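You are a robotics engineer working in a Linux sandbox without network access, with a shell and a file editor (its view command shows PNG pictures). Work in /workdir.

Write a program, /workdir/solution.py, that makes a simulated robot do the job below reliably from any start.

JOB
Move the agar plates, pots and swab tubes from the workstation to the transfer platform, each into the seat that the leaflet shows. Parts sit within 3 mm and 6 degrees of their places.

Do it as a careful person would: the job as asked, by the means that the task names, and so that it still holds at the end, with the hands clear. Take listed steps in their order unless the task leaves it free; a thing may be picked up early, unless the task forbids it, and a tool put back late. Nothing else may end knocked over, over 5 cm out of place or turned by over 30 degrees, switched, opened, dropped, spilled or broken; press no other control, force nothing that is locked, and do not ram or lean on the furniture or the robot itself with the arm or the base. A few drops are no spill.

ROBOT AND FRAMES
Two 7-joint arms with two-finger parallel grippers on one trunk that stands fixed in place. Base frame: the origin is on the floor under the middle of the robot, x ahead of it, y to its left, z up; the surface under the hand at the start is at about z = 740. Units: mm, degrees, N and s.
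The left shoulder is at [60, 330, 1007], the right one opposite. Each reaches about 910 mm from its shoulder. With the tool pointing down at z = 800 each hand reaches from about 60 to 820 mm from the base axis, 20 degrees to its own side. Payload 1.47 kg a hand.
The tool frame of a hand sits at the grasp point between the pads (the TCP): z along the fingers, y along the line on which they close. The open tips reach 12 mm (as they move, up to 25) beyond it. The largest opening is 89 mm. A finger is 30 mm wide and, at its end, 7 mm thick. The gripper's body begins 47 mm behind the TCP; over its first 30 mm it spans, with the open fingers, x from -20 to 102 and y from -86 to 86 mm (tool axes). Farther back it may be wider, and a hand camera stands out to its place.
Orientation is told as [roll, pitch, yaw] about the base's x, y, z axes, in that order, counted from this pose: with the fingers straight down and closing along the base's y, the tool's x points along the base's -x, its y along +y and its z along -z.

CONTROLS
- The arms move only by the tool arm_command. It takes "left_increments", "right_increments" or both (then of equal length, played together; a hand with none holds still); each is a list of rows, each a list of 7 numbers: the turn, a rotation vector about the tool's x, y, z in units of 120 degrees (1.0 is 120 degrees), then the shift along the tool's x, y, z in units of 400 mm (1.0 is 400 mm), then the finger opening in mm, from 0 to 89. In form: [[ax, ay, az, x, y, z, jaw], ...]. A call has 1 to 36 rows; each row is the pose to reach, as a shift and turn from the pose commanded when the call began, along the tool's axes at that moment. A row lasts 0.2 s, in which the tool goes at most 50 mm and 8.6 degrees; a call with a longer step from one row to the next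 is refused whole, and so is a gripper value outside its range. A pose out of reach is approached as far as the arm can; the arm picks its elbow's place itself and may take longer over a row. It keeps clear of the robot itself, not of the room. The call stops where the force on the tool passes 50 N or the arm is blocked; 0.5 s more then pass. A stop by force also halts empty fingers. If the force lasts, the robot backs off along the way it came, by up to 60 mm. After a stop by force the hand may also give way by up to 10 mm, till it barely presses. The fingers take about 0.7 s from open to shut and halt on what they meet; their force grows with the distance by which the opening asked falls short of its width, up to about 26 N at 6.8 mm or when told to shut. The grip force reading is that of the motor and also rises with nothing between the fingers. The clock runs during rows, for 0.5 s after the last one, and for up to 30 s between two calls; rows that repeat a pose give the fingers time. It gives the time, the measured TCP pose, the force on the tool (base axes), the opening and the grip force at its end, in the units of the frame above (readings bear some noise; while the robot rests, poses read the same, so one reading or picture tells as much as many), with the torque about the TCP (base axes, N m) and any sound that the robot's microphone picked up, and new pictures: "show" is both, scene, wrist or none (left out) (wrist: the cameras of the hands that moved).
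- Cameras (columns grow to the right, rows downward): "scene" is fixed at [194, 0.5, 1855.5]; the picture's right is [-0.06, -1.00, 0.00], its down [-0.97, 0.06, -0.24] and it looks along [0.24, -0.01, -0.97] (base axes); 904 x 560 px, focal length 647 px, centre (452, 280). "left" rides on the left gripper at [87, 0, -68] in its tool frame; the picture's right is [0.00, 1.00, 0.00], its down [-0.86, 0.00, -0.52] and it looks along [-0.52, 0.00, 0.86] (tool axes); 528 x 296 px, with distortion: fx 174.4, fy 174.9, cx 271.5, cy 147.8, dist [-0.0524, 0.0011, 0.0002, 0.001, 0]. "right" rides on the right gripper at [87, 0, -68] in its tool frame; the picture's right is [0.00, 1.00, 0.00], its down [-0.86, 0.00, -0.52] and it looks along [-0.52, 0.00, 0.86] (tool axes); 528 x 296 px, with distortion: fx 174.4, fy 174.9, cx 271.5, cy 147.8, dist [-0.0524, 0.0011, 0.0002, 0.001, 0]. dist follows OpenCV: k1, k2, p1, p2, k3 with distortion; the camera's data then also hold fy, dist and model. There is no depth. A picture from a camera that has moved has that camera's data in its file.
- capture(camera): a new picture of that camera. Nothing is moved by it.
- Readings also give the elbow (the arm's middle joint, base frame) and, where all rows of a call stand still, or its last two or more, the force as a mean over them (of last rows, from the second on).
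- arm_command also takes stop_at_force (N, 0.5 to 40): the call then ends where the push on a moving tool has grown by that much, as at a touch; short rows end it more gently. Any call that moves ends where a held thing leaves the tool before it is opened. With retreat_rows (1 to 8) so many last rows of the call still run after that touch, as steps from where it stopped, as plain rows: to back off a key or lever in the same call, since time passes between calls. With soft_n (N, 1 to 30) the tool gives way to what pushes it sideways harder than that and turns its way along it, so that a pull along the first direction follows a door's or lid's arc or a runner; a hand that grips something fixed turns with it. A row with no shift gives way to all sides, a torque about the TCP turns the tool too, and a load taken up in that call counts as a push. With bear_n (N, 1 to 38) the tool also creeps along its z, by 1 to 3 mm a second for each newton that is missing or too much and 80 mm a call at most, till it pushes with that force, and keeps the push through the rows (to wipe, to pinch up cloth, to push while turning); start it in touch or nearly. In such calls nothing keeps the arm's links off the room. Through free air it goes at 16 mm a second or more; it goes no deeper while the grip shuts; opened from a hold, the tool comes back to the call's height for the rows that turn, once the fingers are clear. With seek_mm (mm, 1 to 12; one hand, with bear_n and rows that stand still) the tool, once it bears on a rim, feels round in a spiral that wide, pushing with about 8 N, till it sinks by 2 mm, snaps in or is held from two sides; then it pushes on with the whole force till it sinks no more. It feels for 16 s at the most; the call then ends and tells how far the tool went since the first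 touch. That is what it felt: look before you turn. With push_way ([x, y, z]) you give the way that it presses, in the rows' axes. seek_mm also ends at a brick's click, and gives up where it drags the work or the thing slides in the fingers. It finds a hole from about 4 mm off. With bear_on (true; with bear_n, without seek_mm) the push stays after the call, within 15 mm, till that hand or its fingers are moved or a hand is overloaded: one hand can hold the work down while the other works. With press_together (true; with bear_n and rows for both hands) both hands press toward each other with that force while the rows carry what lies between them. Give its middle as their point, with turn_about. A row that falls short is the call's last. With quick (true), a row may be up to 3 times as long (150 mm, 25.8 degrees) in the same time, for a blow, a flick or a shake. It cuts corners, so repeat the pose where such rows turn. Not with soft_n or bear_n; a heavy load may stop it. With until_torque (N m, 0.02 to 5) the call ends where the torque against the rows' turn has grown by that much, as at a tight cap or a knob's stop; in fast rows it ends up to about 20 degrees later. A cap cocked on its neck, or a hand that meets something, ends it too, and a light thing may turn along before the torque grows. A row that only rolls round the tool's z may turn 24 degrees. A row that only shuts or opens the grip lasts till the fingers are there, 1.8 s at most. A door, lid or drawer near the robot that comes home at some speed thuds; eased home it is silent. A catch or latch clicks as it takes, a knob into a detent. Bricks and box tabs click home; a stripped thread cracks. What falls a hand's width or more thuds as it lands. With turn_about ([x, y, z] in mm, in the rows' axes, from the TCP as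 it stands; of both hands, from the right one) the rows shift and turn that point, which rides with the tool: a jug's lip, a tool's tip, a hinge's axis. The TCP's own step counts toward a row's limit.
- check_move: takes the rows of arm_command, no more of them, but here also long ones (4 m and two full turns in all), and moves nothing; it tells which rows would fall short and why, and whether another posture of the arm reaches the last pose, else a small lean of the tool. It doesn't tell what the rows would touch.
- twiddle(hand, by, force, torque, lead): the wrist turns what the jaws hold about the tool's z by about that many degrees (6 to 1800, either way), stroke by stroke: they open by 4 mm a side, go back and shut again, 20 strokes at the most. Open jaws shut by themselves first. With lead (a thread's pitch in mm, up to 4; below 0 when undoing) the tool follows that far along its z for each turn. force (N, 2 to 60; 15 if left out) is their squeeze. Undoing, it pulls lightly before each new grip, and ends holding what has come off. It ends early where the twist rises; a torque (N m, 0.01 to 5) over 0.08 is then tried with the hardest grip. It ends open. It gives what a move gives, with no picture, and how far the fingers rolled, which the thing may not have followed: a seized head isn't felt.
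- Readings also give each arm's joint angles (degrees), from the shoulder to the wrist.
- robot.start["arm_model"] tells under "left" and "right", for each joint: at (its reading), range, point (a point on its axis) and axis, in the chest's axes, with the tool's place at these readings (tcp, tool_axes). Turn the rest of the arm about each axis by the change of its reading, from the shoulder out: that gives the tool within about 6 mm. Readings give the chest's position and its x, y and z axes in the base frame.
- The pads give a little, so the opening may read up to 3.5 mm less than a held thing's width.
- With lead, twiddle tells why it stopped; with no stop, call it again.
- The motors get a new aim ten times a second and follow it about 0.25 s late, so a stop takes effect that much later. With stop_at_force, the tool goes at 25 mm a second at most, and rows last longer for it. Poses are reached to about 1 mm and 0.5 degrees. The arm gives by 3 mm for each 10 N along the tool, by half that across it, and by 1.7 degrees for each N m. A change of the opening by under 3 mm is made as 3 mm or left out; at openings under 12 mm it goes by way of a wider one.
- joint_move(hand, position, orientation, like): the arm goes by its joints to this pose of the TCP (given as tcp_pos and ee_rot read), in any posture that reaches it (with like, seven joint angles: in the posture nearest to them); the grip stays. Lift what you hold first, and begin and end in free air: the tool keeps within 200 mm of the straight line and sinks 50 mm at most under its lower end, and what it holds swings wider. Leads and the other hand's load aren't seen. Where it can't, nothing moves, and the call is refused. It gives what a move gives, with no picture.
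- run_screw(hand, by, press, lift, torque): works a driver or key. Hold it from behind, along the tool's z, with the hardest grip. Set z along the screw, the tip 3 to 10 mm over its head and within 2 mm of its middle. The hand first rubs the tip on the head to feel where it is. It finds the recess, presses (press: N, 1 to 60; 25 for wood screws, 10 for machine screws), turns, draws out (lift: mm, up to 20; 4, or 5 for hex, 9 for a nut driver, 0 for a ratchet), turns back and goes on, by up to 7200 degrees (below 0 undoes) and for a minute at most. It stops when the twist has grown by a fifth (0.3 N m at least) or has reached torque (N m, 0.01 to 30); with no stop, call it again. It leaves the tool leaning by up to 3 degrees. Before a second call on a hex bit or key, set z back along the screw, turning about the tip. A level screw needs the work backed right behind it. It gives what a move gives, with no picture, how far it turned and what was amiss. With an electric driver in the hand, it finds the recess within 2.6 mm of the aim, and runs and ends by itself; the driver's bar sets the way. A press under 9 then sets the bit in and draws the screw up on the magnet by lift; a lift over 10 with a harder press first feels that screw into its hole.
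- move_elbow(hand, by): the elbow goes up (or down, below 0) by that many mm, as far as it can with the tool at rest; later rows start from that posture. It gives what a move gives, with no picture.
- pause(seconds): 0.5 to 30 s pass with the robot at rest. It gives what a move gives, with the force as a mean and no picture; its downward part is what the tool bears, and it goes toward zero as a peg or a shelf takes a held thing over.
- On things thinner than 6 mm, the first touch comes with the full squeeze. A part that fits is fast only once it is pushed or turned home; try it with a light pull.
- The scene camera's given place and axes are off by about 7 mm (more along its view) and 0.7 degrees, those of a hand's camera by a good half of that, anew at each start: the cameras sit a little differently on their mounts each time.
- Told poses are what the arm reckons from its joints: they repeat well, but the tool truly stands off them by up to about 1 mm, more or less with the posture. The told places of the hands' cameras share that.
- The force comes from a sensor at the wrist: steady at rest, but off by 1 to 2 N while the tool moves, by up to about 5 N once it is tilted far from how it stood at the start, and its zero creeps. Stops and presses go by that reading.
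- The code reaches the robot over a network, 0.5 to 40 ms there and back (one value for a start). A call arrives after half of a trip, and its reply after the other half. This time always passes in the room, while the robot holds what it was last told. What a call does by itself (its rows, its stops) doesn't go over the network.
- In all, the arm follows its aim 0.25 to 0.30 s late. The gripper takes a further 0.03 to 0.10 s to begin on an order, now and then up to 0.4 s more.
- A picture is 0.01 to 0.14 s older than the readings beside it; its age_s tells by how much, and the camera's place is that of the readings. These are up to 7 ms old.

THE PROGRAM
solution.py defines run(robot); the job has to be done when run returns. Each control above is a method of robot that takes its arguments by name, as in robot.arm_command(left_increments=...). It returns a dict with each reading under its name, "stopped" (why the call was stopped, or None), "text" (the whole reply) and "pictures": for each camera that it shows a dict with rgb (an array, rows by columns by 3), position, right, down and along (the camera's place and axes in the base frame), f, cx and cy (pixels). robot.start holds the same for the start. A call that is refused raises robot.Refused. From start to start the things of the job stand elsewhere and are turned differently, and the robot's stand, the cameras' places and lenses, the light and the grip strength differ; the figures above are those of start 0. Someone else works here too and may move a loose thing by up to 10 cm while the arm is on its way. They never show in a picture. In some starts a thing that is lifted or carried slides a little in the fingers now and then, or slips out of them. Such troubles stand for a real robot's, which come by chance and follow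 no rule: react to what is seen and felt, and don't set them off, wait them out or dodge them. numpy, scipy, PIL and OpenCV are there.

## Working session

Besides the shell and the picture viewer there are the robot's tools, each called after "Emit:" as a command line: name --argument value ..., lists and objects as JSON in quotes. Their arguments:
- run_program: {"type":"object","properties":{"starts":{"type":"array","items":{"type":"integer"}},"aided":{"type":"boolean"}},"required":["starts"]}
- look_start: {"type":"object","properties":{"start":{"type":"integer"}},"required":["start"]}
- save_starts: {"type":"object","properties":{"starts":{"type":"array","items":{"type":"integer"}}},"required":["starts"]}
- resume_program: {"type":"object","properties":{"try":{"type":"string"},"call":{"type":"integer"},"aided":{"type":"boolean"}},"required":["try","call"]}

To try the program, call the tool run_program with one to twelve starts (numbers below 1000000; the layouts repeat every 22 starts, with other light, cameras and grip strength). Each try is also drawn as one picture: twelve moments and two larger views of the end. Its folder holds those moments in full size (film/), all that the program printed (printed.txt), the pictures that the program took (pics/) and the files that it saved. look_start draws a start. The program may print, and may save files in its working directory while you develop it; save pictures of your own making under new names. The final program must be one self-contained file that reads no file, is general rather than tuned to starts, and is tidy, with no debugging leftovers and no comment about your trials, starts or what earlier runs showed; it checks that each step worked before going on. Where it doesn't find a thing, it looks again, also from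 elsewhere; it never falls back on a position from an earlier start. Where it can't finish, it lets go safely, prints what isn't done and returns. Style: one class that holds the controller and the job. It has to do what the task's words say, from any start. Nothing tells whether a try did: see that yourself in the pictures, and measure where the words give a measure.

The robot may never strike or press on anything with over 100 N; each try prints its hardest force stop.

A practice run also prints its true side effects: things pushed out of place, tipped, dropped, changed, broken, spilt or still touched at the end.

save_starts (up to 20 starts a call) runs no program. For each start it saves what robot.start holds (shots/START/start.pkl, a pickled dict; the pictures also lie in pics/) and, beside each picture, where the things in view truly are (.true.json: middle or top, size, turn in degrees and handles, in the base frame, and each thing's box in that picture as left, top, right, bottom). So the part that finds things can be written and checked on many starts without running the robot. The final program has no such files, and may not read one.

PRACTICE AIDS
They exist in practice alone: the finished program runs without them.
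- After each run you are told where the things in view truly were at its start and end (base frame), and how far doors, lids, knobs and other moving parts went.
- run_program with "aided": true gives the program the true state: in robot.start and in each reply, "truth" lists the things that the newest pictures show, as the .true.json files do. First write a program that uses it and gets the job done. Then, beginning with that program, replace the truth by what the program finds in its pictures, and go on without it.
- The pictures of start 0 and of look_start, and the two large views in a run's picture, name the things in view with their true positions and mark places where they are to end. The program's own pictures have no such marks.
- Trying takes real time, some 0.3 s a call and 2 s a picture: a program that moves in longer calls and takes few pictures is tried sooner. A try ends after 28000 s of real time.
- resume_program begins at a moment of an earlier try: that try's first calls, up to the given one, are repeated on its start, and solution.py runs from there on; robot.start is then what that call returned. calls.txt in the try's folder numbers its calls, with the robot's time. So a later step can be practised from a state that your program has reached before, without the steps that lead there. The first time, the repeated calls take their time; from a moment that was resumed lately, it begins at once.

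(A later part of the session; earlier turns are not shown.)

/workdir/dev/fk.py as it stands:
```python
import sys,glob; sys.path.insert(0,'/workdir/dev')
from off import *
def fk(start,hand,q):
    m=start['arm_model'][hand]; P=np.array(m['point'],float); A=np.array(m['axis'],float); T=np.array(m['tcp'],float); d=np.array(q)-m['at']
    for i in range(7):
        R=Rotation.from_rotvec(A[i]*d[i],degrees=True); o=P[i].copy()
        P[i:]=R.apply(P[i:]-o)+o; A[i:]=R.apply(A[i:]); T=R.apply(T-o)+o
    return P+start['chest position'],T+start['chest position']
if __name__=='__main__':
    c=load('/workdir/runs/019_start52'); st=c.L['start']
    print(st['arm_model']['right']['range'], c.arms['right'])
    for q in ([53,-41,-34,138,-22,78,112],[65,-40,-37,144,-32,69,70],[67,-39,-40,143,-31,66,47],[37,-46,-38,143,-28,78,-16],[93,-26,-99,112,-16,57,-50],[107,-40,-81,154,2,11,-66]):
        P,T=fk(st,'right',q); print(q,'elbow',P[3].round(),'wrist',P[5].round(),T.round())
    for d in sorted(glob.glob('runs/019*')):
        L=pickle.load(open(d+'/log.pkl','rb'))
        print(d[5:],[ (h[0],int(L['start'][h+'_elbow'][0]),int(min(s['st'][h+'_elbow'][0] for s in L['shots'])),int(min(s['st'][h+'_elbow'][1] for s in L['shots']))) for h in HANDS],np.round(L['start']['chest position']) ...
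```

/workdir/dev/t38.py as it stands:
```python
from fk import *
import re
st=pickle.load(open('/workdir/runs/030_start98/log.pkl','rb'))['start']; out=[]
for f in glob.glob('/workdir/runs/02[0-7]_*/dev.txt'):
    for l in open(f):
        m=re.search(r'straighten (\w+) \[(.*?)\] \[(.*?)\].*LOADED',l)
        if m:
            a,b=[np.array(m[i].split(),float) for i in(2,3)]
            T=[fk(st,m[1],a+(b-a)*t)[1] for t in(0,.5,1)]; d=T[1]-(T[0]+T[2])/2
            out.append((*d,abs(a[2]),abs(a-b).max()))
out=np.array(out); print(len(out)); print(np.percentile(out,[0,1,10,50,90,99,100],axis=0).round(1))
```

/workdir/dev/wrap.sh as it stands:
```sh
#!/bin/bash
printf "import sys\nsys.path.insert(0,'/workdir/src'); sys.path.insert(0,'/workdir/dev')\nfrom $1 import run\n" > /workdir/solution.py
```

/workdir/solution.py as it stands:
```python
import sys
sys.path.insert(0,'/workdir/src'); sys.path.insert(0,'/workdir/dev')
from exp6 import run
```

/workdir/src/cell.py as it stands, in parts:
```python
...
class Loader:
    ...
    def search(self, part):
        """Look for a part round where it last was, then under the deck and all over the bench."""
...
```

```bash
cd /workdir/dev; cat >> t38.py <<'E'
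n=0;N=0
for f in sorted(glob.glob('/workdir/runs/02[0-9]_*/dev.txt')):
    for l in open(f):
        m=re.search(r'straighten (\w+) \[(.*?)\] \[(.*?)\]',l)
        if m:
            a,b=[np.array(m[i].split(),float) for i in(2,3)]; N+=1
            if abs(a-b).max()<25: continue
            T=[fk(st,m[1],a+(b-a)*t)[1] for t in(0,.5,1)]; d=T[1]-(T[0]+T[2])/2
            if np.linalg.norm(d)>10:
                n+=1
                if n<40: print(f[14:26],m[1][0],a.astype(int),b.astype(int),T[0].round(),d.round(),l.split(' t ')[1][:4],'L' if 'LOADED' in l else '')
print(n,N)
E
python t38.py | tail -42
```

```text
 [  0.3   9.6  21.1  63.4  64.1]
 [  1.5  26.7  74.2  86.   80. ]]
020_start45/ l [  72  -26  -41  116  -16   84 -144] [  21  -18    0  116    0   82 -160] [ 421.  196. 1082.] [-5.  3. 15.] 1.9  
020_start45/ r [-10  48  47  88 -11  50 -71] [ 25  37   0  87  30  54 -95] [608.  11. 850.] [-15.  -3. -33.] 1.9  L
020_start46/ r [-12 -16  59 145  12  28  18] [ 43  -9   2 145 -15  28  38] [379. -25. 893.] [ 0.  4. 16.] 1.9  
020_start46/ r [  3 -39  39 165  11  19  28] [ 32 -32   2 162 -40  24  63] [ 385. -139.  931.] [-4.  6.  8.] 2.0  
020_start46/ r [ -2 -62  34 164  31  76  21] [ 37 -53  -1 166  -1  67  51] [ 237. -199.  915.] [-4. -3. 11.] 1.6  
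020_start46/ r [ 19  58  32  51 -34  52  16] [33 55  0 52 -1 49  4] [721. 110. 923.] [ -5.   2. -13.] 1.4  
020_start48/ l [  85  -41  -50  126  -30   83 -134] [  18  -22   -1  128    0   74 -162] [ 408.  215. 1036.] [-11.   6.  34.] 2.1  
020_start50/ r [  71  -47  -40  127  -28   92 -140] [  12  -32   -2  129   -1   82 -170] [ 373. -277. 1070.] [-13.  -3.  22.] 1.9  
020_start50/ r [-56 -41  67 137   2  60  86] [ 20 -13   1 134 -36  71 118] [ 438. -321.  968.] [-9. 16. 45.] 2.3  L
020_start50/ r [ -2  40  30  78 -24  53  11] [19 36  0 78  0 50 -2] [ 717. -104.  917.] [ -4.   1. -11.] 1.4  
020_start59/ r [ -3 -37  43 151 -11  42  71] [ 40 -26   2 148 -42  52  94] [ 396. -153.  970.] [-7.  4. 12.] 1.7  L
020_start59/ l [  0  42  36  75   6  47 -57] [ 24  37   0  74  35  53 -72] [684. -41. 971.] [ -4.   0. -18.] 1.5  L
020_start60/ l [  83  -39  -48  123  -28   86 -135] [  18  -22   -1  124    0   78 -162] [ 407.  222. 1054.] [-11.   6.  30.] 2.1  
020_start60/ r [ 32  51  27  68 -26  52  12] [49 48 -1 68  1 49 -2] [541. 216. 860.] [ -4.  -2. -11.] 1.3  
020_start60/ l [-58 -80 104 103  17  40  82] [ 68  38  -1  98 -71  68 132] [ 468. -128.  858.] [-100.   21.  426.] 3.9  
020_start60/ l [ 26 -58 -29 152 -25  84 -63] [-15 -50   1 153   0  77 -90] [288. 392. 982.] [-6. -1. 10.] 1.6  
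020_start60/ r [-19 -42  55 157   6  32  56] [ 33 -25   2 154 -46  44  95] [ 411. -192.  932.] [-10.  13.  20.] 1.9  L
020_start60/ r [ 10  51  33  65 -33  46  16] [30 46  0 66  1 42  0] [729.  50. 921.] [ -6.   2. -16.] 1.5  
020_start61/ r [ 38  54  33  66 -29  53   1] [ 57  49   2  67   2  49 -14] [445. 293. 856.] [ -6.  -2. -14.] 1.4  
020_start61/ r [ 21  51  32  62 -28  58  12] [39 46  0 64  0 55 -1] [632. 136. 908.] [ -6.   1. -13.] 1.4  
020_start62/ l [-72 -55 126  95  -7  88 126] [ 68  40   0  92 -37 100 150] [366.   2. 856.] [-23. -12. 302.] 3.8  
020_start62/ l [ 82  30 -46  94 -16  59  89] [ 46  24   0  92 -38  67 102] [562.  -6. 968.] [ -3.   4. -21.] 1.7  L
020_start62/ r [ 25  69  37  38 -40  46  10] [38 65  1 39  2 42 -4] [723. 185. 913.] [ -7.   3. -14.] 1.6  
020_start62/ r [ -9 -41  46 151  -3  42  63] [ 39 -28   2 148 -41  53  92] [ 402. -166.  978.] [-9.  6. 15.] 1.8  L
020_start62/ r [ 19  58  31  51 -34  52  17] [33 55  0 52 -2 49  4] [725. 103. 921.] [ -5.   1. -12.] 1.5  
020_start63/ l [-56 -34  45 129  24  78 158] [  14  -23  -12  130   -5   72 -175] [ 422.  327. 1019.] [-9. -2. 30.] 7.2  
020_start63/ l [ 95  52 -70  89   4  58  79] [ 48  29  -1  86 -48  71 108] [584. -15. 969.] [ -8.  27. -76.] 2.2  L
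020_start63/ r [ 28  69  30  36 -33  45   8] [38 66  1 37  0 42 -2] [724. 189. 912.] [-4.  2. -9.] 1.6  
020_start63/ r [-16 -41  56 155   4  35  62] [ 37 -24   2 152 -45  47  97] [ 400. -166.  932.] [-11.  12.  22.] 2.6  L
020_start63/ r [ 19  58  31  51 -34  52  16] [33 54  0 52 -2 48  4] [725. 103. 921.] [ -5.   2. -12.] 1.4  
021_start62/ r [ 93 -34 -86 131  -1  41 -73] [  13    0  -13  128   44   53 -105] [ 525. -220.  936.] [  1. -21.  74.] 2.6  L
021_start62/ r [-18 -14  49 144 -29  20  63] [ 30  -9   2 141 -48  26  76] [ 484. -108.  932.] [-1.  3. 10.] 1.7  L
021_start62/ r [ 20  57  28  52 -31  52  16] [33 54  1 53 -3 48  5] [722.  99. 917.] [ -4.   1. -10.] 1.3  
021_start67/ r [  66  -24  -38  124  -15   76 -146] [  21  -18    0  124    0   74 -159] [ 420. -195. 1033.] [-2. -2. 11.] 1.7  
021_start67/ r [ 67  38 -36  97   1  36  57] [ 38  33  -1  96 -31  41  76] [612.  20. 860.] [ -5.  -4. -17.] 1.5  L
021_start68/ l [-84 -23  55 104  19  90 149] [-15 -11   0 104   0  86 165] [ 464.  434. 1113.] [-11.  -3.  27.] 2.2  
021_start68/ r [  1 -23  45 151  39  22 -28] [ 42 -17   1 153   1  17   0] [383. -35. 926.] [ 2. -0. 12.] 1.6  
021_start69/ r [  3  50  31  65 -32  46  17] [22 46  0 66 -1 42  2] [777. -50. 926.] [ -5.   3. -14.] 1.4  
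021_start70/ l [  98  -40  -64  101  -35   97 -145] [   6   -9   -1  104    0   85 -175] [ 490.  291. 1107.] [-36.   5.  76.] 2.6  
72 2367
```

```bash
cd /workdir/dev; sed -i "s#sorted(glob.glob('/workdir/runs/02\[0-9\]_\*/dev.txt'))#sorted(glob.glob('/workdir/runs/02[4-7]_*/dev.txt'))#" t38.py; python t38.py | tail -32
```

```text
334
[[-15.  -20.7 -75.8  12.    0. ]
 [ -9.3  -3.8 -27.6  12.    0. ]
 [ -1.1  -0.5  -3.9  13.   10. ]
 [ -0.2   0.   -0.8  16.   15. ]
 [  0.    0.5   1.   26.   25. ]
 [  0.3   9.6  21.1  63.4  64.1]
 [  1.5  26.7  74.2  86.   80. ]]
024_start75/ l [  81  -42  -48  128  -30   84 -135] [  18  -24   -1  129    0   75 -163] [ 399.  232. 1032.] [-11.   6.  31.] 2.1  
024_start76/ l [  71  -30  -41  124  -20   80 -143] [  19  -21   -1  125    0   76 -161] [ 412.  210. 1047.] [-5.  2. 16.] 1.8  
024_start78/ l [  70  -32  -40  121  -20   85 -143] [  18  -23   -1  122    0   81 -163] [ 407.  226. 1072.] [-6.  3. 16.] 1.8  
024_start80/ l [-80 -23  58 110  20  83 154] [-10 -10   0 111   0  79 170] [ 481.  400. 1072.] [-8. -2. 29.] 2.2  
024_start81/ l [  72  -26  -44  127  -19   74 -143] [  21  -18   -1  128    0   70 -160] [ 420.  201. 1010.] [-3.  2. 15.] 1.8  
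024_start82/ r [  83  -18  -50  115  -14   77 -142] [  27  -11    0  116    0   75 -154] [ 443. -147. 1047.] [-3. -2. 16.] 1.9  
027_start101 l [  77  -39  -41  116  -25   95 -139] [  16  -25   -1  118   -1   87 -165] [ 393.  245. 1112.] [-14.   3.  23.] 2.4  
027_start102 l [  82  -52  -40  119  -32  103 -134] [  10  -31    0  122    0   90 -171] [ 367.  281. 1116.] [-25.   5.  32.] 2.6  
027_start103 l [  97  -37  -56  117  -30   87 -130] [  22  -16    0  119    0   78 -158] [ 425.  184. 1057.] [-14.   8.  44.] 2.5  
027_start92/ l [-63 -39  46 126  27  84 153] [-12 -25   8 128   4  77 175] [ 416.  336. 1044.] [-8. -2. 21.] 2.0  
027_start94/ r [-64 -38  47 121  27  88 155] [  13  -23  -10  122   -4   80 -176] [ 422. -322. 1066.] [-18.   2.  37.] 7.2  
027_start95/ l [  83  -46  -44  120  -30   95 -134] [  13  -27    0  123    0   84 -166] [ 390.  248. 1093.] [-19.   6.  33.] 2.5  
027_start96/ l [  81  -57  -49  119  -40  102 -141] [ -8 -26   4 124   2  82 175] [ 407.  350. 1081.] [-40.   1.  62.] 7.2  
027_start98/ l [  60  -31  -34  123  -17   84 -148] [  17  -25   -1  123    0   82 -164] [ 401.  239. 1070.] [-4.  2. 10.] 2.0  
027_start99/ r [  87  -20  -52  113  -16   80 -140] [  26  -12    0  113    0   78 -154] [ 440. -147. 1061.] [-4. -3. 19.] 2.0  
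15 1015
```

```bash
cd /workdir/dev; sed -i "s#02\[4-7\]_#02[23]_#" t38.py; python t38.py | tail -32 | grep -E " L$|^[0-9]+ [0-9]+$"
```

```text
6 764
```

```bash
cd /workdir/dev; ./wrap.sh devrun
```

```text
(no output)
```

Emit:
run_program --starts '[110,111,112,113,114,115,116,117,118,119,120]' --aided true

```text
start 110: the program ran to its end; ended at 571 s after 358 calls; force stops 0; side effects: none; picture: runs/031_start110/film.png
truly, at the start (base frame, mm): brown agar plate middle [366.0, 57.0, 748.0], turned 52.0 degrees; red agar plate middle [636.0, 176.0, 754.0], turned -70.0 degrees; yellow agar plate middle [576.0, 70.0, 754.0], turned 123.0 degrees; purple agar plate middle [626.0, 305.0, 748.0], turned -77.0 degrees; green-capped pot middle [440.0, 297.0, 775.0], turned 116.0 degrees; orange-capped pot middle [394.0, 168.0, 775.0], turned 165.0 degrees; blue-capped pot middle [711.0, 260.0, 775.0], turned 170.0 degrees; pink-capped swab tube middle [729.0, 5.0, 788.0], turned -90.0 degrees; black-capped swab tube middle [729.0, 95.0, 788.0], turned -90.0 degrees; green-capped swab tube middle [729.0, 50.0, 788.0], turned -90.0 degrees; leaflet middle [807.0, -273.0, 873.0], turned -87.0 degrees
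truly, at the end (base frame, mm): brown agar plate middle [556.0, -118.0, 800.0], turned 22.0 degrees; red agar plate middle [557.0, -195.0, 800.0], turned -80.0 degrees; yellow agar plate middle [557.0, -273.0, 800.0], turned 94.0 degrees; purple agar plate middle [556.0, -352.0, 800.0], turned 173.0 degrees; green-capped pot middle [644.0, -108.0, 827.0], turned 76.0 degrees; orange-capped pot middle [644.0, -172.0, 827.0], turned 125.0 degrees; blue-capped pot middle [643.0, -235.0, 827.0], turned 100.0 degrees; pink-capped swab tube middle [644.0, -289.0, 834.0], turned -120.0 degrees; black-capped swab tube middle [644.0, -330.0, 834.0], turned -120.0 degrees; green-capped swab tube middle [644.0, -369.0, 834.0], turned -120.0 degrees
Done: all parts are in their seats.

start 111: the program ran to its end; ended at 623 s after 400 calls; force stops 0; side effects: none; picture: runs/031_start111/film.png
truly, at the start (base frame, mm): brown agar plate middle [620.0, 232.0, 754.0], turned 111.0 degrees; red agar plate middle [548.0, -39.0, 753.0], turned -133.0 degrees; yellow agar plate middle [782.0, 203.0, 752.0], turned -84.0 degrees; purple agar plate middle [612.0, 101.0, 754.0], turned 167.0 degrees; green-capped pot middle [716.0, -187.0, 775.0], turned -29.0 degrees; orange-capped pot middle [755.0, 312.0, 775.0], turned 71.0 degrees; blue-capped pot middle [524.0, 59.0, 781.0], turned -104.0 degrees; pink-capped swab tube middle [729.0, 5.0, 788.0], turned -90.0 degrees; black-capped swab tube middle [729.0, 95.0, 788.0], turned -90.0 degrees; green-capped swab tube middle [729.0, 50.0, 788.0], turned -90.0 degrees
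truly, at the end (base frame, mm): brown agar plate middle [557.0, -117.0, 800.0], turned 101.0 degrees; red agar plate middle [556.0, -196.0, 800.0], turned -132.0 degrees; yellow agar plate middle [557.0, -274.0, 800.0], turned 167.0 degrees; purple agar plate middle [557.0, -352.0, 800.0], turned 126.0 degrees; green-capped pot middle [644.0, -109.0, 827.0], turned -59.0 degrees; orange-capped pot middle [643.0, -172.0, 827.0], turned 0.0 degrees; blue-capped pot middle [644.0, -234.0, 827.0], turned -134.0 degrees; pink-capped swab tube middle [644.0, -289.0, 834.0], turned -120.0 degrees; black-capped swab tube middle [644.0, -329.0, 834.0], turned -120.0 degrees; green-capped swab tube middle [645.0, -370.0, 834.0], turned -121.0 degrees
Done: all parts are in their seats.

start 112: the program ran to its end; ended at 766 s after 482 calls; force stops 0; side effects: none; picture: runs/031_start112/film.png
truly, at the start (base frame, mm): brown agar plate middle [565.0, 96.0, 754.0], turned -26.0 degrees; red agar plate middle [821.0, 243.0, 748.0], turned -118.0 degrees; yellow agar plate middle [566.0, 254.0, 754.0], turned 31.0 degrees; purple agar plate middle [687.0, 273.0, 754.0], turned -95.0 degrees; green-capped pot middle [440.0, 280.0, 759.0], turned 96.0 degrees; orange-capped pot middle [412.0, 89.0, 775.0], turned -18.0 degrees; blue-capped pot middle [564.0, 395.0, 775.0], turned -145.0 degrees; pink-capped swab tube middle [729.0, 105.0, 788.0], turned -90.0 degrees; black-capped swab tube middle [729.0, 195.0, 788.0], turned -90.0 degrees; green-capped swab tube middle [729.0, 150.0, 788.0], turned -90.0 degrees
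truly, at the end (base frame, mm): brown agar plate middle [557.0, -18.0, 800.0], turned -37.0 degrees; red agar plate middle [557.0, -95.0, 800.0], turned -179.0 degrees; yellow agar plate middle [557.0, -174.0, 800.0], turned 1.0 degrees; purple agar plate middle [558.0, -252.0, 800.0], turned -175.0 degrees; green-capped pot middle [643.0, -8.0, 827.0], turned 161.0 degrees; orange-capped pot middle [644.0, -71.0, 827.0], turned -48.0 degrees; blue-capped pot middle [643.0, -135.0, 827.0], turned 135.0 degrees; pink-capped swab tube middle [644.0, -189.0, 834.0], turned -110.0 degrees; black-capped swab tube middle [645.0, -230.0, 834.0], turned -132.0 degrees; green-capped swab tube middle [644.0, -270.0, 834.0], turned -121.0 degrees
Done: all parts are in their seats.

start 113: the program ran to its end; ended at 600 s after 377 calls; force stops 0; side effects: none; picture: runs/031_start113/film.png
truly, at the start (base frame, mm): brown agar plate middle [686.0, -11.0, 754.0], turned -174.0 degrees; red agar plate middle [750.0, 116.0, 754.0], turned 87.0 degrees; yellow agar plate middle [568.0, 197.0, 753.0], turned 12.0 degrees; purple agar plate middle [592.0, 27.0, 754.0], turned 2.0 degrees; green-capped pot middle [653.0, 102.0, 781.0], turned 7.0 degrees; orange-capped pot middle [712.0, 288.0, 775.0], turned -178.0 degrees; blue-capped pot middle [656.0, -101.0, 775.0], turned 168.0 degrees; pink-capped swab tube middle [779.0, -45.0, 788.0], turned -90.0 degrees; black-capped swab tube middle [779.0, 45.0, 788.0], turned -90.0 degrees; green-capped swab tube middle [779.0, 0.0, 788.0], turned -90.0 degrees
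truly, at the end (base frame, mm): brown agar plate middle [607.0, -167.0, 800.0], turned 175.0 degrees; red agar plate middle [606.0, -246.0, 800.0], turned 28.0 degrees; yellow agar plate middle [607.0, -324.0, 800.0], turned -76.0 degrees; purple agar plate middle [608.0, -401.0, 800.0], turned -38.0 degrees; green-capped pot middle [694.0, -158.0, 827.0], turned 17.0 degrees; orange-capped pot middle [694.0, -221.0, 827.0], turned 112.0 degrees; blue-capped pot middle [694.0, -285.0, 827.0], turned 148.0 degrees; pink-capped swab tube middle [694.0, -339.0, 834.0], turned -109.0 degrees; black-capped swab tube middle [695.0, -379.0, 834.0], turned -120.0 degrees; green-capped swab tube middle [695.0, -419.0, 834.0], turned -120.0 degrees
Done: all parts are in their seats.

start 114: the program ran to its end; ended at 780 s after 509 calls; force stops 0; side effects: none; picture: runs/031_start114/film.png
truly, at the start (base frame, mm): brown agar plate middle [551.0, 331.0, 748.0], turned -13.0 degrees; red agar plate middle [846.0, 122.0, 748.0], turned 0.0 degrees; yellow agar plate middle [460.0, 255.0, 751.0], turned 64.0 degrees; purple agar plate middle [588.0, 153.0, 754.0], turned -32.0 degrees; green-capped pot middle [651.0, -45.0, 779.0], turned -14.0 degrees; orange-capped pot middle [534.0, -11.0, 781.0], turned 112.0 degrees; blue-capped pot middle [780.0, 300.0, 775.0], turned -59.0 degrees; pink-capped swab tube middle [729.0, 5.0, 788.0], turned -90.0 degrees; black-capped swab tube middle [729.0, 95.0, 788.0], turned -90.0 degrees; green-capped swab tube middle [729.0, 50.0, 788.0], turned -90.0 degrees
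truly, at the end (base frame, mm): brown agar plate middle [556.0, -118.0, 800.0], turned -72.0 degrees; red agar plate middle [557.0, -195.0, 800.0], turned 19.0 degrees; yellow agar plate middle [557.0, -274.0, 800.0], turned 13.0 degrees; purple agar plate middle [558.0, -352.0, 800.0], turned -72.0 degrees; green-capped pot middle [644.0, -108.0, 827.0], turned 0.0 degrees; orange-capped pot middle [644.0, -173.0, 827.0], turned 89.0 degrees; blue-capped pot middle [643.0, -234.0, 827.0], turned -143.0 degrees; pink-capped swab tube middle [644.0, -290.0, 834.0], turned -122.0 degrees; black-capped swab tube middle [645.0, -330.0, 834.0], turned -120.0 degrees; green-capped swab tube middle [644.0, -369.0, 834.0], turned -14.0 degrees
Done: all parts are in their seats.

start 115: the program ran to its end; ended at 953 s after 654 calls; force stops 0; side effects: none; picture: runs/031_start115/film.png
truly, at the start (base frame, mm): brown agar plate middle [511.0, 3.0, 754.0], turned -61.0 degrees; red agar plate middle [543.0, 192.0, 754.0], turned 170.0 degrees; yellow agar plate middle [532.0, 314.0, 748.0], turned 64.0 degrees; purple agar plate middle [644.0, 146.0, 754.0], turned -25.0 degrees; green-capped pot middle [648.0, 308.0, 775.0], turned 133.0 degrees; orange-capped pot middle [864.0, 134.0, 775.0], turned 18.0 degrees; blue-capped pot middle [675.0, 58.0, 781.0], turned 174.0 degrees; pink-capped swab tube middle [729.0, 5.0, 788.0], turned -90.0 degrees; black-capped swab tube middle [729.0, 95.0, 788.0], turned -90.0 degrees; green-capped swab tube middle [729.0, 50.0, 788.0], turned -90.0 degrees
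truly, at the end (base frame, mm): brown agar plate middle [557.0, -118.0, 800.0], turned -82.0 degrees; yellow agar plate middle [557.0, -274.0, 800.0], turned -9.0 degrees; purple agar plate middle [557.0, -352.0, 800.0], turned 98.0 degrees; green-capped pot middle [643.0, -109.0, 827.0], turned 86.0 degrees; orange-capped pot middle [644.0, -172.0, 827.0], turned -112.0 degrees; blue-capped pot middle [645.0, -234.0, 827.0], turned 154.0 degrees; pink-capped swab tube middle [644.0, -290.0, 834.0], turned -34.0 degrees; black-capped swab tube middle [644.0, -330.0, 834.0], turned -123.0 degrees; green-capped swab tube middle [645.0, -370.0, 834.0], turned -120.0 degrees
Done: all parts are in their seats.

start 116: the program ran to its end; ended at 561 s after 357 calls; force stops 0; side effects: none; picture: runs/031_start116/film.png
truly, at the start (base frame, mm): brown agar plate middle [684.0, -24.0, 754.0], turned -174.0 degrees; red agar plate middle [410.0, 12.0, 748.0], turned 86.0 degrees; yellow agar plate middle [603.0, 116.0, 748.0], turned 62.0 degrees; purple agar plate middle [750.0, 103.0, 748.0], turned 171.0 degrees; green-capped pot middle [923.0, -182.0, 775.0], turned -100.0 degrees; orange-capped pot middle [876.0, -85.0, 775.0], turned -24.0 degrees; blue-capped pot middle [641.0, -118.0, 781.0], turned 50.0 degrees; pink-capped swab tube middle [729.0, -195.0, 788.0], turned -90.0 degrees; black-capped swab tube middle [729.0, -105.0, 788.0], turned -90.0 degrees; green-capped swab tube middle [729.0, -150.0, 788.0], turned -90.0 degrees
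truly, at the end (base frame, mm): brown agar plate middle [558.0, -317.0, 800.0], turned 167.0 degrees; red agar plate middle [557.0, -395.0, 800.0], turned 35.0 degrees; yellow agar plate middle [558.0, -473.0, 800.0], turned 13.0 degrees; purple agar plate middle [557.0, -551.0, 800.0], turned 131.0 degrees; green-capped pot middle [644.0, -308.0, 827.0], turned -40.0 degrees; orange-capped pot middle [645.0, -371.0, 827.0], turned 35.0 degrees; blue-capped pot middle [645.0, -434.0, 827.0], turned 21.0 degrees; pink-capped swab tube middle [644.0, -489.0, 834.0], turned -110.0 degrees; black-capped swab tube middle [644.0, -529.0, 834.0], turned -120.0 degrees; green-capped swab tube middle [644.0, -569.0, 834.0], turned -120.0 degrees
Done: all parts are in their seats.

start 117: the program ran to its end; ended at 570 s after 390 calls; force stops 0; side effects: none; picture: runs/031_start117/film.png
truly, at the start (base frame, mm): brown agar plate middle [618.0, 65.0, 754.0], turned -94.0 degrees; red agar plate middle [883.0, 203.0, 748.0], turned 146.0 degrees; yellow agar plate middle [583.0, 162.0, 754.0], turned -61.0 degrees; purple agar plate middle [333.0, 232.0, 748.0], turned -51.0 degrees; green-capped pot middle [500.0, 347.0, 775.0], turned -144.0 degrees; orange-capped pot middle [647.0, 248.0, 781.0], turned 171.0 degrees; blue-capped pot middle [669.0, 149.0, 781.0], turned -21.0 degrees; pink-capped swab tube middle [729.0, 55.0, 788.0], turned -90.0 degrees; black-capped swab tube middle [729.0, 145.0, 788.0], turned -90.0 degrees; green-capped swab tube middle [729.0, 100.0, 788.0], turned -90.0 degrees; leaflet middle [862.0, -206.0, 873.0], turned -85.0 degrees
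truly, at the end (base frame, mm): brown agar plate middle [557.0, -67.0, 800.0], turned -104.0 degrees; red agar plate middle [558.0, -145.0, 800.0], turned 16.0 degrees; yellow agar plate middle [558.0, -223.0, 800.0], turned -71.0 degrees; purple agar plate middle [558.0, -301.0, 800.0], turned -131.0 degrees; green-capped pot middle [644.0, -58.0, 827.0], turned -155.0 degrees; orange-capped pot middle [644.0, -122.0, 827.0], turned 62.0 degrees; blue-capped pot middle [645.0, -184.0, 827.0], turned -51.0 degrees; pink-capped swab tube middle [644.0, -239.0, 834.0], turned -110.0 degrees; black-capped swab tube middle [645.0, -279.0, 834.0], turned -149.0 degrees; green-capped swab tube middle [644.0, -319.0, 834.0], turned -110.0 degrees
Done: all parts are in their seats.

start 118: the program ran to its end; ended at 600 s after 398 calls; force stops 0; side effects: none; picture: runs/031_start118/film.png
truly, at the start (base frame, mm): brown agar plate middle [614.0, 427.0, 748.0], turned 125.0 degrees; red agar plate middle [536.0, 121.0, 754.0], turned 78.0 degrees; yellow agar plate middle [389.0, 174.0, 748.0], turned 104.0 degrees; purple agar plate middle [533.0, 262.0, 754.0], turned -119.0 degrees; green-capped pot middle [823.0, 92.0, 775.0], turned -120.0 degrees; orange-capped pot middle [647.0, 186.0, 781.0], turned 38.0 degrees; blue-capped pot middle [748.0, 327.0, 781.0], turned -147.0 degrees; pink-capped swab tube middle [729.0, 105.0, 788.0], turned -90.0 degrees; black-capped swab tube middle [729.0, 195.0, 788.0], turned -90.0 degrees; green-capped swab tube middle [729.0, 150.0, 788.0], turned -90.0 degrees
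truly, at the end (base frame, mm): brown agar plate middle [556.0, -17.0, 800.0], turned 55.0 degrees; red agar plate middle [557.0, -96.0, 800.0], turned 58.0 degrees; yellow agar plate middle [557.0, -173.0, 800.0], turned 67.0 degrees; purple agar plate middle [557.0, -251.0, 800.0], turned -159.0 degrees; green-capped pot middle [644.0, -8.0, 827.0], turned 161.0 degrees; orange-capped pot middle [644.0, -71.0, 827.0], turned 47.0 degrees; blue-capped pot middle [644.0, -134.0, 827.0], turned 133.0 degrees; pink-capped swab tube middle [644.0, -189.0, 834.0], turned -113.0 degrees; black-capped swab tube middle [644.0, -229.0, 834.0], turned -139.0 degrees; green-capped swab tube middle [645.0, -270.0, 834.0], turned -114.0 degrees
Done: all parts are in their seats.

start 119: the program ran to its end; ended at 974 s after 662 calls; force stops 0; side effects: none; picture: runs/031_start119/film.png
truly, at the start (base frame, mm): brown agar plate middle [650.0, 153.0, 754.0], turned 101.0 degrees; red agar plate middle [727.0, 274.0, 754.0], turned 145.0 degrees; yellow agar plate middle [471.0, 282.0, 753.0], turned -65.0 degrees; purple agar plate middle [856.0, 129.0, 748.0], turned -1.0 degrees; green-capped pot middle [556.0, 192.0, 781.0], turned 74.0 degrees; orange-capped pot middle [707.0, -29.0, 775.0], turned 41.0 degrees; blue-capped pot middle [818.0, 203.0, 775.0], turned 84.0 degrees; pink-capped swab tube middle [729.0, 55.0, 788.0], turned -90.0 degrees; black-capped swab tube middle [729.0, 145.0, 788.0], turned -90.0 degrees; green-capped swab tube middle [729.0, 100.0, 788.0], turned -90.0 degrees
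truly, at the end (base frame, mm): brown agar plate middle [558.0, -67.0, 800.0], turned 102.0 degrees; red agar plate middle [556.0, -146.0, 800.0], turned 95.0 degrees; yellow agar plate middle [557.0, -224.0, 800.0], turned -109.0 degrees; purple agar plate middle [557.0, -301.0, 800.0], turned -120.0 degrees; green-capped pot middle [644.0, -58.0, 827.0], turned 74.0 degrees; orange-capped pot middle [644.0, -121.0, 827.0], turned 61.0 degrees; blue-capped pot middle [643.0, -184.0, 827.0], turned 13.0 degrees; pink-capped swab tube middle [645.0, -240.0, 834.0], turned -109.0 degrees; black-capped swab tube middle [644.0, -280.0, 834.0], turned 161.0 degrees; green-capped swab tube middle [644.0, -319.0, 834.0], turned 87.0 degrees
Done: all parts are in their seats.

start 120: the program ran to its end; ended at 1633 s after 1169 calls; force stops 0; side effects: none; picture: runs/031_start120/film.png
truly, at the start (base frame, mm): brown agar plate middle [413.0, -154.0, 748.0], turned 113.0 degrees; red agar plate middle [648.0, 335.0, 748.0], turned 41.0 degrees; yellow agar plate middle [514.0, 253.0, 751.0], turned -63.0 degrees; purple agar plate middle [464.0, -36.0, 748.0], turned 0.0 degrees; green-capped pot middle [606.0, 158.0, 781.0], turned 130.0 degrees; orange-capped pot middle [751.0, -161.0, 775.0], turned 78.0 degrees; blue-capped pot middle [671.0, 36.0, 781.0], turned -137.0 degrees; pink-capped swab tube middle [779.0, 5.0, 788.0], turned -90.0 degrees; black-capped swab tube middle [779.0, 95.0, 788.0], turned -90.0 degrees; green-capped swab tube middle [779.0, 50.0, 788.0], turned -90.0 degrees
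truly, at the end (base frame, mm): brown agar plate middle [607.0, -117.0, 800.0], turned 113.0 degrees; red agar plate middle [608.0, -195.0, 800.0], turned -40.0 degrees; yellow agar plate middle [606.0, -273.0, 800.0], turned -169.0 degrees; purple agar plate middle [607.0, -351.0, 800.0], turned -40.0 degrees; green-capped pot middle [694.0, -108.0, 827.0], turned 139.0 degrees; orange-capped pot middle [694.0, -171.0, 827.0], turned 107.0 degrees; blue-capped pot middle [694.0, -234.0, 827.0], turned -155.0 degrees; pink-capped swab tube middle [655.0, -338.0, 799.0], turned -179.0 degrees; black-capped swab tube middle [694.0, -329.0, 834.0], turned -146.0 degrees; green-capped swab tube middle [694.0, -369.0, 834.0], turned -120.0 degrees
Not done: not in their seats are pink swab tube.
```

```bash
cd /workdir; for s in 114 115 119 120; do echo == $s; grep -E "PLAN.*None|SLIP|SETBACK|Error|STOPPED|SEARCHED|SLID|SEEK|PRESS|NOT SIT|RESULT" runs/031_start$s/dev.txt | grep -v "held thing" | sed 's/ cpu[0-9]*//' | cut -c1-170 | head -60; done
```

```text
== 114
[189 284s]    over rel(tool) [-2.2 -0.2  5.4] tilt 2 SLID
[281 427s]    over rel(tool) [-2.4  0.8  9.7] tilt 1 SLID
[378 577s] SLIP green swab tube from [725.  47. 835.] at [ 452. -261.  852.] t 9.5 stopped in row 7
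[378 577s] SETBACK the green swab tube slipped out of the fingers
[405 606s]   SEARCHED 61 green swab tube: err [-1.4  0.4 -0.6] tilt 89/89 steady n5 [455.0, -191.0, 747.0]
[420 631s]    over rel(tool) [ 2.4  1.4 -0.5] tilt 90 SLID
[492 741s]    SEEK
[509 780s] RESULT pur[2, 0, 1]t0 yel[1, 0, 1]t0 red[1, 1, 1]t0 bro[0, 0, 1]t0 blu[0, 1, 0]t0 ora[1, -1, 0]t0 gre[1, 1, 0]t0 gre[1, 1, 0]t0 bla[2, 0, 0]t0 pin[1, 0, 0]t0
== 115
[129 196s] SLIP purple agar plate from [644. 147. 778.] at [663. -80. 862.] t 5.4 stopped in row 7
[129 196s] SETBACK the purple agar plate slipped out of the fingers
[183 265s]   SEARCHED 27 purple agar plate: err [-1.2 -0.5  0.1] tilt 0/0 steady n5 [580.0, 148.0, 754.0]
[371 533s] SLIP green pot from [642. 301. 812.] at [659. 187. 840.] t 8.0 stopped in row 1
[371 533s] SETBACK the green pot slipped out of the fingers
[372 534s]   SEARCHED 50 green pot: MISSING [644.0, 185.0, 765.0]
[372 534s] SETBACK the right hand was held up
[409 581s]   SEARCHED 55 green pot: err [-1.9 -1.   0.2] tilt 86/86 steady n5 [644.0, 185.0, 765.0]
[500 722s]    over rel(tool) [2.8 0.1 1.9] tilt 3 SLID
[502 724s]    SEEK
[521 762s] SLIP pink swab tube from [725.   3. 836.] at [ 586. -287.  934.] t 11.6 stopped in row 5
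[521 762s] SETBACK the pink swab tube slipped out of the fingers
[542 789s]   SEARCHED 74 pink swab tube: err [ 0.8 -0.4  0.1] tilt 89/89 steady n4 [403.0, -290.0, 747.0]
[556 818s] SLIP pink swab tube from [ 370. -293.  766.] at [ 394. -166.  790.] t 6.5 stopped in row 4
[556 818s] SETBACK the pink swab tube slipped out of the fingers
[581 849s]   SEARCHED 80 pink swab tube: err [ 1.  -0.1  0.1] tilt 89/89 steady n4 [425.0, -228.0, 747.0]
[599 882s]    over rel(tool) [ 0.9 -0.3  0.5] tilt 90 SLID
[654 953s] RESULT pur[0, 0, 0]t0 yel[0, 0, 0]t0 red[0, -1, 0]t0 bro[0, 0, 0]t0 blu[1, 1, -1]t0 ora[0, 0, -1]t0 gre[-1, 0, -1]t0 gre[0, 0, -1]t0 bla[0, 0, -1]t0 pin[0, 0, 
== 119
[108 133s] PLAN purple agar plate [855. 129. 739.] None
[331 501s] SLIP green swab tube from [723.  98. 833.] at [459. -80. 847.] t 8.8 stopped in row 8
[331 501s] SETBACK the green swab tube slipped out of the fingers
[355 527s]   SEARCHED 58 green swab tube: err [-0.6  0.5 -0.6] tilt 89/89 steady n5 [458.0, -76.0, 747.0]
[370 555s]    over rel(tool) [ 1.2 -0.1 -0.4] tilt 90 SLID
[395 588s]    over rel(tool) [ 1.1 -0.4 -0.1] tilt 4 SLID
[397 590s]    SEEK
[433 644s] SLIP black swab tube from [721. 139. 833.] at [ 439. -218.  851.] t 19.6 stopped in row 1
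[433 644s] SETBACK the black swab tube slipped out of the fingers
[463 678s]   SEARCHED 71 black swab tube: err [-0.4  1.2 -0.6] tilt 89/89 steady n4 [434.0, -240.0, 747.0]
[488 712s]    over rel(tool) [11.9  1.  14.8] tilt 22 SLID
[490 714s]    SEEK
[494 728s]    NOT SITTING 75 black swab tube
[524 761s]   SEARCHED 80 black swab tube: err [-0.1 -1.1 -1.9] tilt 84/89 ASKEW n5 [654.0, -299.0, 827.0]
[547 800s] SLIP black swab tube from [ 636. -269.  850.] at [ 407. -261.  835.] t 13.9 stopped in row 6
[547 800s] SETBACK the black swab tube slipped out of the fingers
[572 830s]   SEARCHED 86 black swab tube: err [-0.8 -0.  -0.6] tilt 89/89 steady n4 [384.0, -253.0, 747.0]
[587 860s]    over rel(tool) [ 1.8  0.3 -1.1] tilt 90 SLID
[645 935s]    SEEK
[662 974s] RESULT pur[0, 0, 1]t0 yel[0, -1, 1]t0 red[0, -1, 1]t0 bro[2, 0, 1]t0 blu[0, 0, 0]t0 ora[1, 0, 0]t0 gre[1, 0, 0]t0 gre[0, 0, 0]t0 bla[0, -1, 0]t0 pin[1, -1, 0]t
== 120
[207 316s] SLIP red agar plate from [411.  30. 768.] at [494. -35. 838.] t 3.3 stopped in row 5
[207 316s] SETBACK the red agar plate slipped out of the fingers
[247 360s]   SEARCHED 37 red agar plate: err [-0.7 -0.9 -0.2] tilt 0/0 steady n5 [450.0, 2.0, 748.0]
[300 439s]    SEEK
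[315 476s] SLIP orange pot from [ 748. -162.  816.] at [ 757. -161.  902.] t 4.0 stopped in row 2
[315 476s] SETBACK the orange pot slipped out of the fingers
[342 505s]   SEARCHED 54 orange pot: err [ 1.9 -0.9 -0.2] tilt 86/86 steady n5 [784.0, -155.0, 759.0]
[354 527s] SLIP orange pot from [ 761. -157.  770.] at [642. -66. 862.] t 5.3 stopped in row 5
[354 527s] SETBACK the orange pot slipped out of the fingers
[534 753s]   SEARCHED 84 orange pot: err [ 0.9 -0.8 -0.9] tilt 180/180 ASKEW n5 [682.0, -52.0, 775.0]
[564 799s]    over rel(tool) [ 0.9  0.1 -0.7] tilt 92 SLID
[601 844s]    over rel(tool) [ 1.4 -1.4  0.4] tilt 5 SLID
[705 989s]    SEEK
[725 1039s] SLIP pink swab tube from [774.   1. 834.] at [ 467. -291.  859.] t 8.7 stopped in row 8
[725 1039s] SETBACK the pink swab tube slipped out of the fingers
[752 1068s]   SEARCHED 110 pink swab tube: err [ 0.3 -0.6 -0.3] tilt 89/89 steady n5 [473.0, -248.0, 747.0]
[769 1098s]    over rel(tool) [ 0.6 -0.3 -0.2] tilt 90 SLID
[797 1136s] SETBACK the right hand did not get where it should
[816 1164s]    over rel(tool) [ 67.4   0.3 -34. ] tilt 69 SLID
[845 1203s]    over rel(tool) [ 52.5  -0.5 -42.5] tilt 177 SLID
[849 1210s]    NOT SITTING 118 pink swab tube
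[883 1244s]   SEARCHED 123 pink swab tube: err [ 0.  -1.4 -0.3] tilt 89/89 steady n5 [655.0, -338.0, 799.0]
[883 1244s] PLAN pink swab tube [ 656. -382.  798.] None
[883 1244s] SETBACK no way to take the pink swab tube was found
[912 1282s]   SEARCHED 128 pink swab tube: err [ 0.  -1.2 -0.3] tilt 89/89 steady n5 [655.0, -338.0, 799.0]
[912 1282s] PLAN pink swab tube [ 656. -382.  798.] None
[912 1282s] SETBACK no way to take the pink swab tube was found
[972 1360s]   SEARCHED 138 orange pot: err [ 0.6 -1.7  0.1] tilt 16/17 ASKEW n5 [702.0, -172.0, 831.0]
[1014 1419s]    PRESS
[1049 1457s]   SEARCHED 149 pink swab tube: err [ 0.  -1.2 -0.3] tilt 89/89 steady n5 [655.0, -338.0, 799.0]
[1049 1457s] PLAN pink swab tube [ 655. -382.  798.] None
[1049 1457s] SETBACK no way to take the pink swab tube was found
[1079 1499s]   SEARCHED 154 pink swab tube: err [-0.1 -1.3 -0.3] tilt 89/89 steady n5 [655.0, -338.0, 799.0]
[1079 1499s] PLAN pink swab tube [ 655. -382.  798.] None
[1079 1499s] SETBACK no way to take the pink swab tube was found
[1123 1559s]   SEARCHED 161 pink swab tube: err [ 0.  -1.3 -0.3] tilt 89/89 steady n5 [655.0, -338.0, 799.0]
[1123 1559s] PLAN pink swab tube [ 656. -382.  798.] None
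[1123 1559s] SETBACK no way to take the pink swab tube was found
[1153 1601s]   SEARCHED 166 pink swab tube: err [-0.  -1.  -0.3] tilt 89/89 steady n5 [655.0, -338.0, 799.0]
[1153 1601s] PLAN pink swab tube [ 655. -382.  798.] None
[1153 1601s] SETBACK no way to take the pink swab tube was found
[1169 1633s] RESULT pur[0, 2, 0]t0 yel[-1, 2, 0]t0 red[1, 2, 0]t0 bro[0, 2, 0]t0 blu[0, 1, 0]t0 ora[0, 1, 0]t0 gre[0, 1, 0]t0 gre[-1, 1, 0]t0 bla[0, 1, 0]t0 pin[-39, -48,
```

```bash
cd /workdir; awk -F'[][ ]' '$2>=752 && $2<=850' runs/031_start120/dev.txt | sed 's/ cpu[0-9]*//' | cut -c1-200; sed -n '780,800p' runs/031_start120/calls.txt | cut -c1-200; echo; awk -F'[][ ]' '$2>=463 && $2<=495' runs/031_start119/dev.txt | sed 's/ cpu[0-9]*//' | cut -c1-200
```

```text
[752 1068s]   SEARCHED 110 pink swab tube: err [ 0.3 -0.6 -0.3] tilt 89/89 steady n5 [473.0, -248.0, 747.0]
[752 1068s] PLAN pink swab tube [ 454. -211.  746.] (('right', 90, (76, 15)), 'spin 117 merit 10.7 play 18', array([422., -11., 747.]))
[755 1076s]   sight 111 pink swab tube: err [ 0.2 -0.3 -0.3] tilt 89/89 steady n5
[757 1080s]   sight 112 pink swab tube: err [-0.1 -0.4 -0.3] tilt 89/89 steady n5
[762 1089s]    straighten right [  1.  14.  15. 133.  -8.  33.  47.] [ 16.  13.   1. 133.  -2.  32.  43.] t 1.0 [ 0.  0. -0.] LOADED
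[765 1094s]    straighten right [ 19.  21.  17. 124. -10.  36.  -9.] [ 35.  20.   0. 124.  -0.  36. -16.] t 1.1 [ 0. -0.  0.] LOADED
[768 1098s]    straighten right [ 36.  24.  13. 117.  -9.  40. -51.] [ 48.  24.   2. 117.  -1.  39. -56.] t 0.9 [-0.  0. -0.] LOADED
[769 1098s]    over rel(tool) [ 0.6 -0.3 -0.2] tilt 90 SLID
[770 1100s]    insert True [ 0.4 -0.5 -2. ] calls 1
[773 1102s] PLAN pink swab tube [423. -12. 747.] (('right', 52, (76, 15)), 'spin 286 merit 10.0 play 18', 'seat')
[778 1109s]   sight 114 pink swab tube: err [ 1.1 -1.2  0.3] tilt 90/89 steady n0
[780 1112s]   sight 115 pink swab tube: err [ 1.3 -0.9  0.3] tilt 90/89 steady n0
[788 1127s]    straighten right [ 40.  25. -13. 101.   7.  54.   4.] [ 28.  25.   0. 101.   0.  54.   8.] t 1.1 [ 0. -1. -0.] LOADED
[792 1131s]    straighten right [ 36.  18. -13. 108. -15.  42.  56.] [ 25.  18.  -2. 107. -20.  43.  59.] t 1.0 [-0. -0. -0.] LOADED
[796 1135s]    straighten right [ 35.  32. -16.  82. -36.  72. 104.] [ 24.  32.  -0.  81. -44.  76. 108.] t 1.0 [-0. -0. -1.] LOADED
[797 1136s] REACH FAIL right [  6. 637. 926.   0.  52.  84.] [  7. 639. 939.  -2.  52.  83.] [ 27.  53.  -7.  55. -42.  94. 117.] the right hand did not get where it should
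[797 1136s] SETBACK the right hand did not get where it should
[803 1152s]    straighten right [ 12.  15.  13. 113. -26.  36.  55.] [ 24.  15.   0. 113. -21.  35.  51.] t 1.0 [0. 0. 0.] LOADED
[807 1155s]    straighten right [ 17.  21.  14. 109.  -5.  46.   1.] [ 29.  20.  -0. 109.   2.  45.  -3.] t 1.0 [-0.  0. -0.] LOADED
[814 1163s]    straighten right [ 53.  26.  12. 117. -53.  58. -44.] [ 63.  25.   1. 117. -48.  55. -47.] t 0.9 [ 0. -0. -0.] LOADED
[816 1164s]    over rel(tool) [ 67.4   0.3 -34. ] tilt 69 SLID
[817 1166s]    insert True [-0.3 -0.1 -1.9] calls 1
[819 1169s] PLAN pink swab tube [445.   6. 747.] (('right', 52, (76, 15)), 'spin 326 merit 9.1 play 18', 'seat')
[822 1172s]   sight 116 pink swab tube: err [ 61.7 -43.6  -0.3] tilt 89/89 steady n1
[824 1176s]   sight 117 pink swab tube: err [ 57.2 -39.8  -0.3] tilt 89/89 steady n1
[836 1193s]    straighten right [ 40.  15. -15. 113.  -0.  39.  16.] [ 26.  15.  -0. 113.  -6.  38.  21.] t 1.1 [-0.  0. -0.] LOADED
[841 1198s]    straighten right [ 38.  17. -16. 108. -31.  42.  78.] [ 24.  16.  -1. 108. -37.  44.  81.] t 1.0 [-0.  0. -1.] LOADED
[844 1203s]    straighten right [ 30.  53. -14.  57. -37.  91. 115.] [ 23.  53.  -2.  56. -46.  95. 118.] t 0.9 [-0.  0.  1.] LOADED
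[845 1203s]    over rel(tool) [ 52.5  -0.5 -42.5] tilt 177 SLID
[846 1207s]    insert True [ 0.7  0.  -1.3] calls 1
[849 1210s]    NOT SITTING 118 pink swab tube
780 1112.2 s capture
781 1114.8 s arm_command
782 1116.3 s arm_command
783 1117.5 s arm_command
784 1121.7 s arm_command
785 1123.0 s arm_command
786 1124.0 s arm_command
787 1125.7 s arm_command
788 1126.8 s joint_move
789 1127.9 s arm_command
790 1128.6 s arm_command
791 1129.6 s arm_command
792 1130.6 s joint_move
793 1131.6 s arm_command
794 1132.5 s arm_command
795 1133.7 s arm_command
796 1134.7 s joint_move
797 1136.0 s arm_command
798 1144.5 s arm_command
799 1146.4 s arm_command
800 1147.4 s arm_command

[463 678s]   SEARCHED 71 black swab tube: err [-0.4  1.2 -0.6] tilt 89/89 steady n4 [434.0, -240.0, 747.0]
[463 678s] PLAN black swab tube [ 442. -197.  746.] (('right', 60, (76, 15)), 'spin 78 merit 8.7 play 18', 'seat')
[468 689s]    straighten right [  8. -10. -12. 150.  42.  43.  66.] [ -2.  -9.  -2. 150.  44.  44.  64.] t 1.0 [0. 1. 0.] 
[470 690s]   sight 72 black swab tube: err [-0.8  1.4 -0.6] tilt 89/89 steady n4
[472 694s]   sight 73 black swab tube: err [-0.6  1.4 -0.6] tilt 89/89 steady n4
[488 712s]    over rel(tool) [11.9  1.  14.8] tilt 22 SLID
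[490 714s]    SEEK
[491 725s]    insert True [-2.3  4.3 11.9] calls 3
[494 728s]    NOT SITTING 75 black swab tube
```

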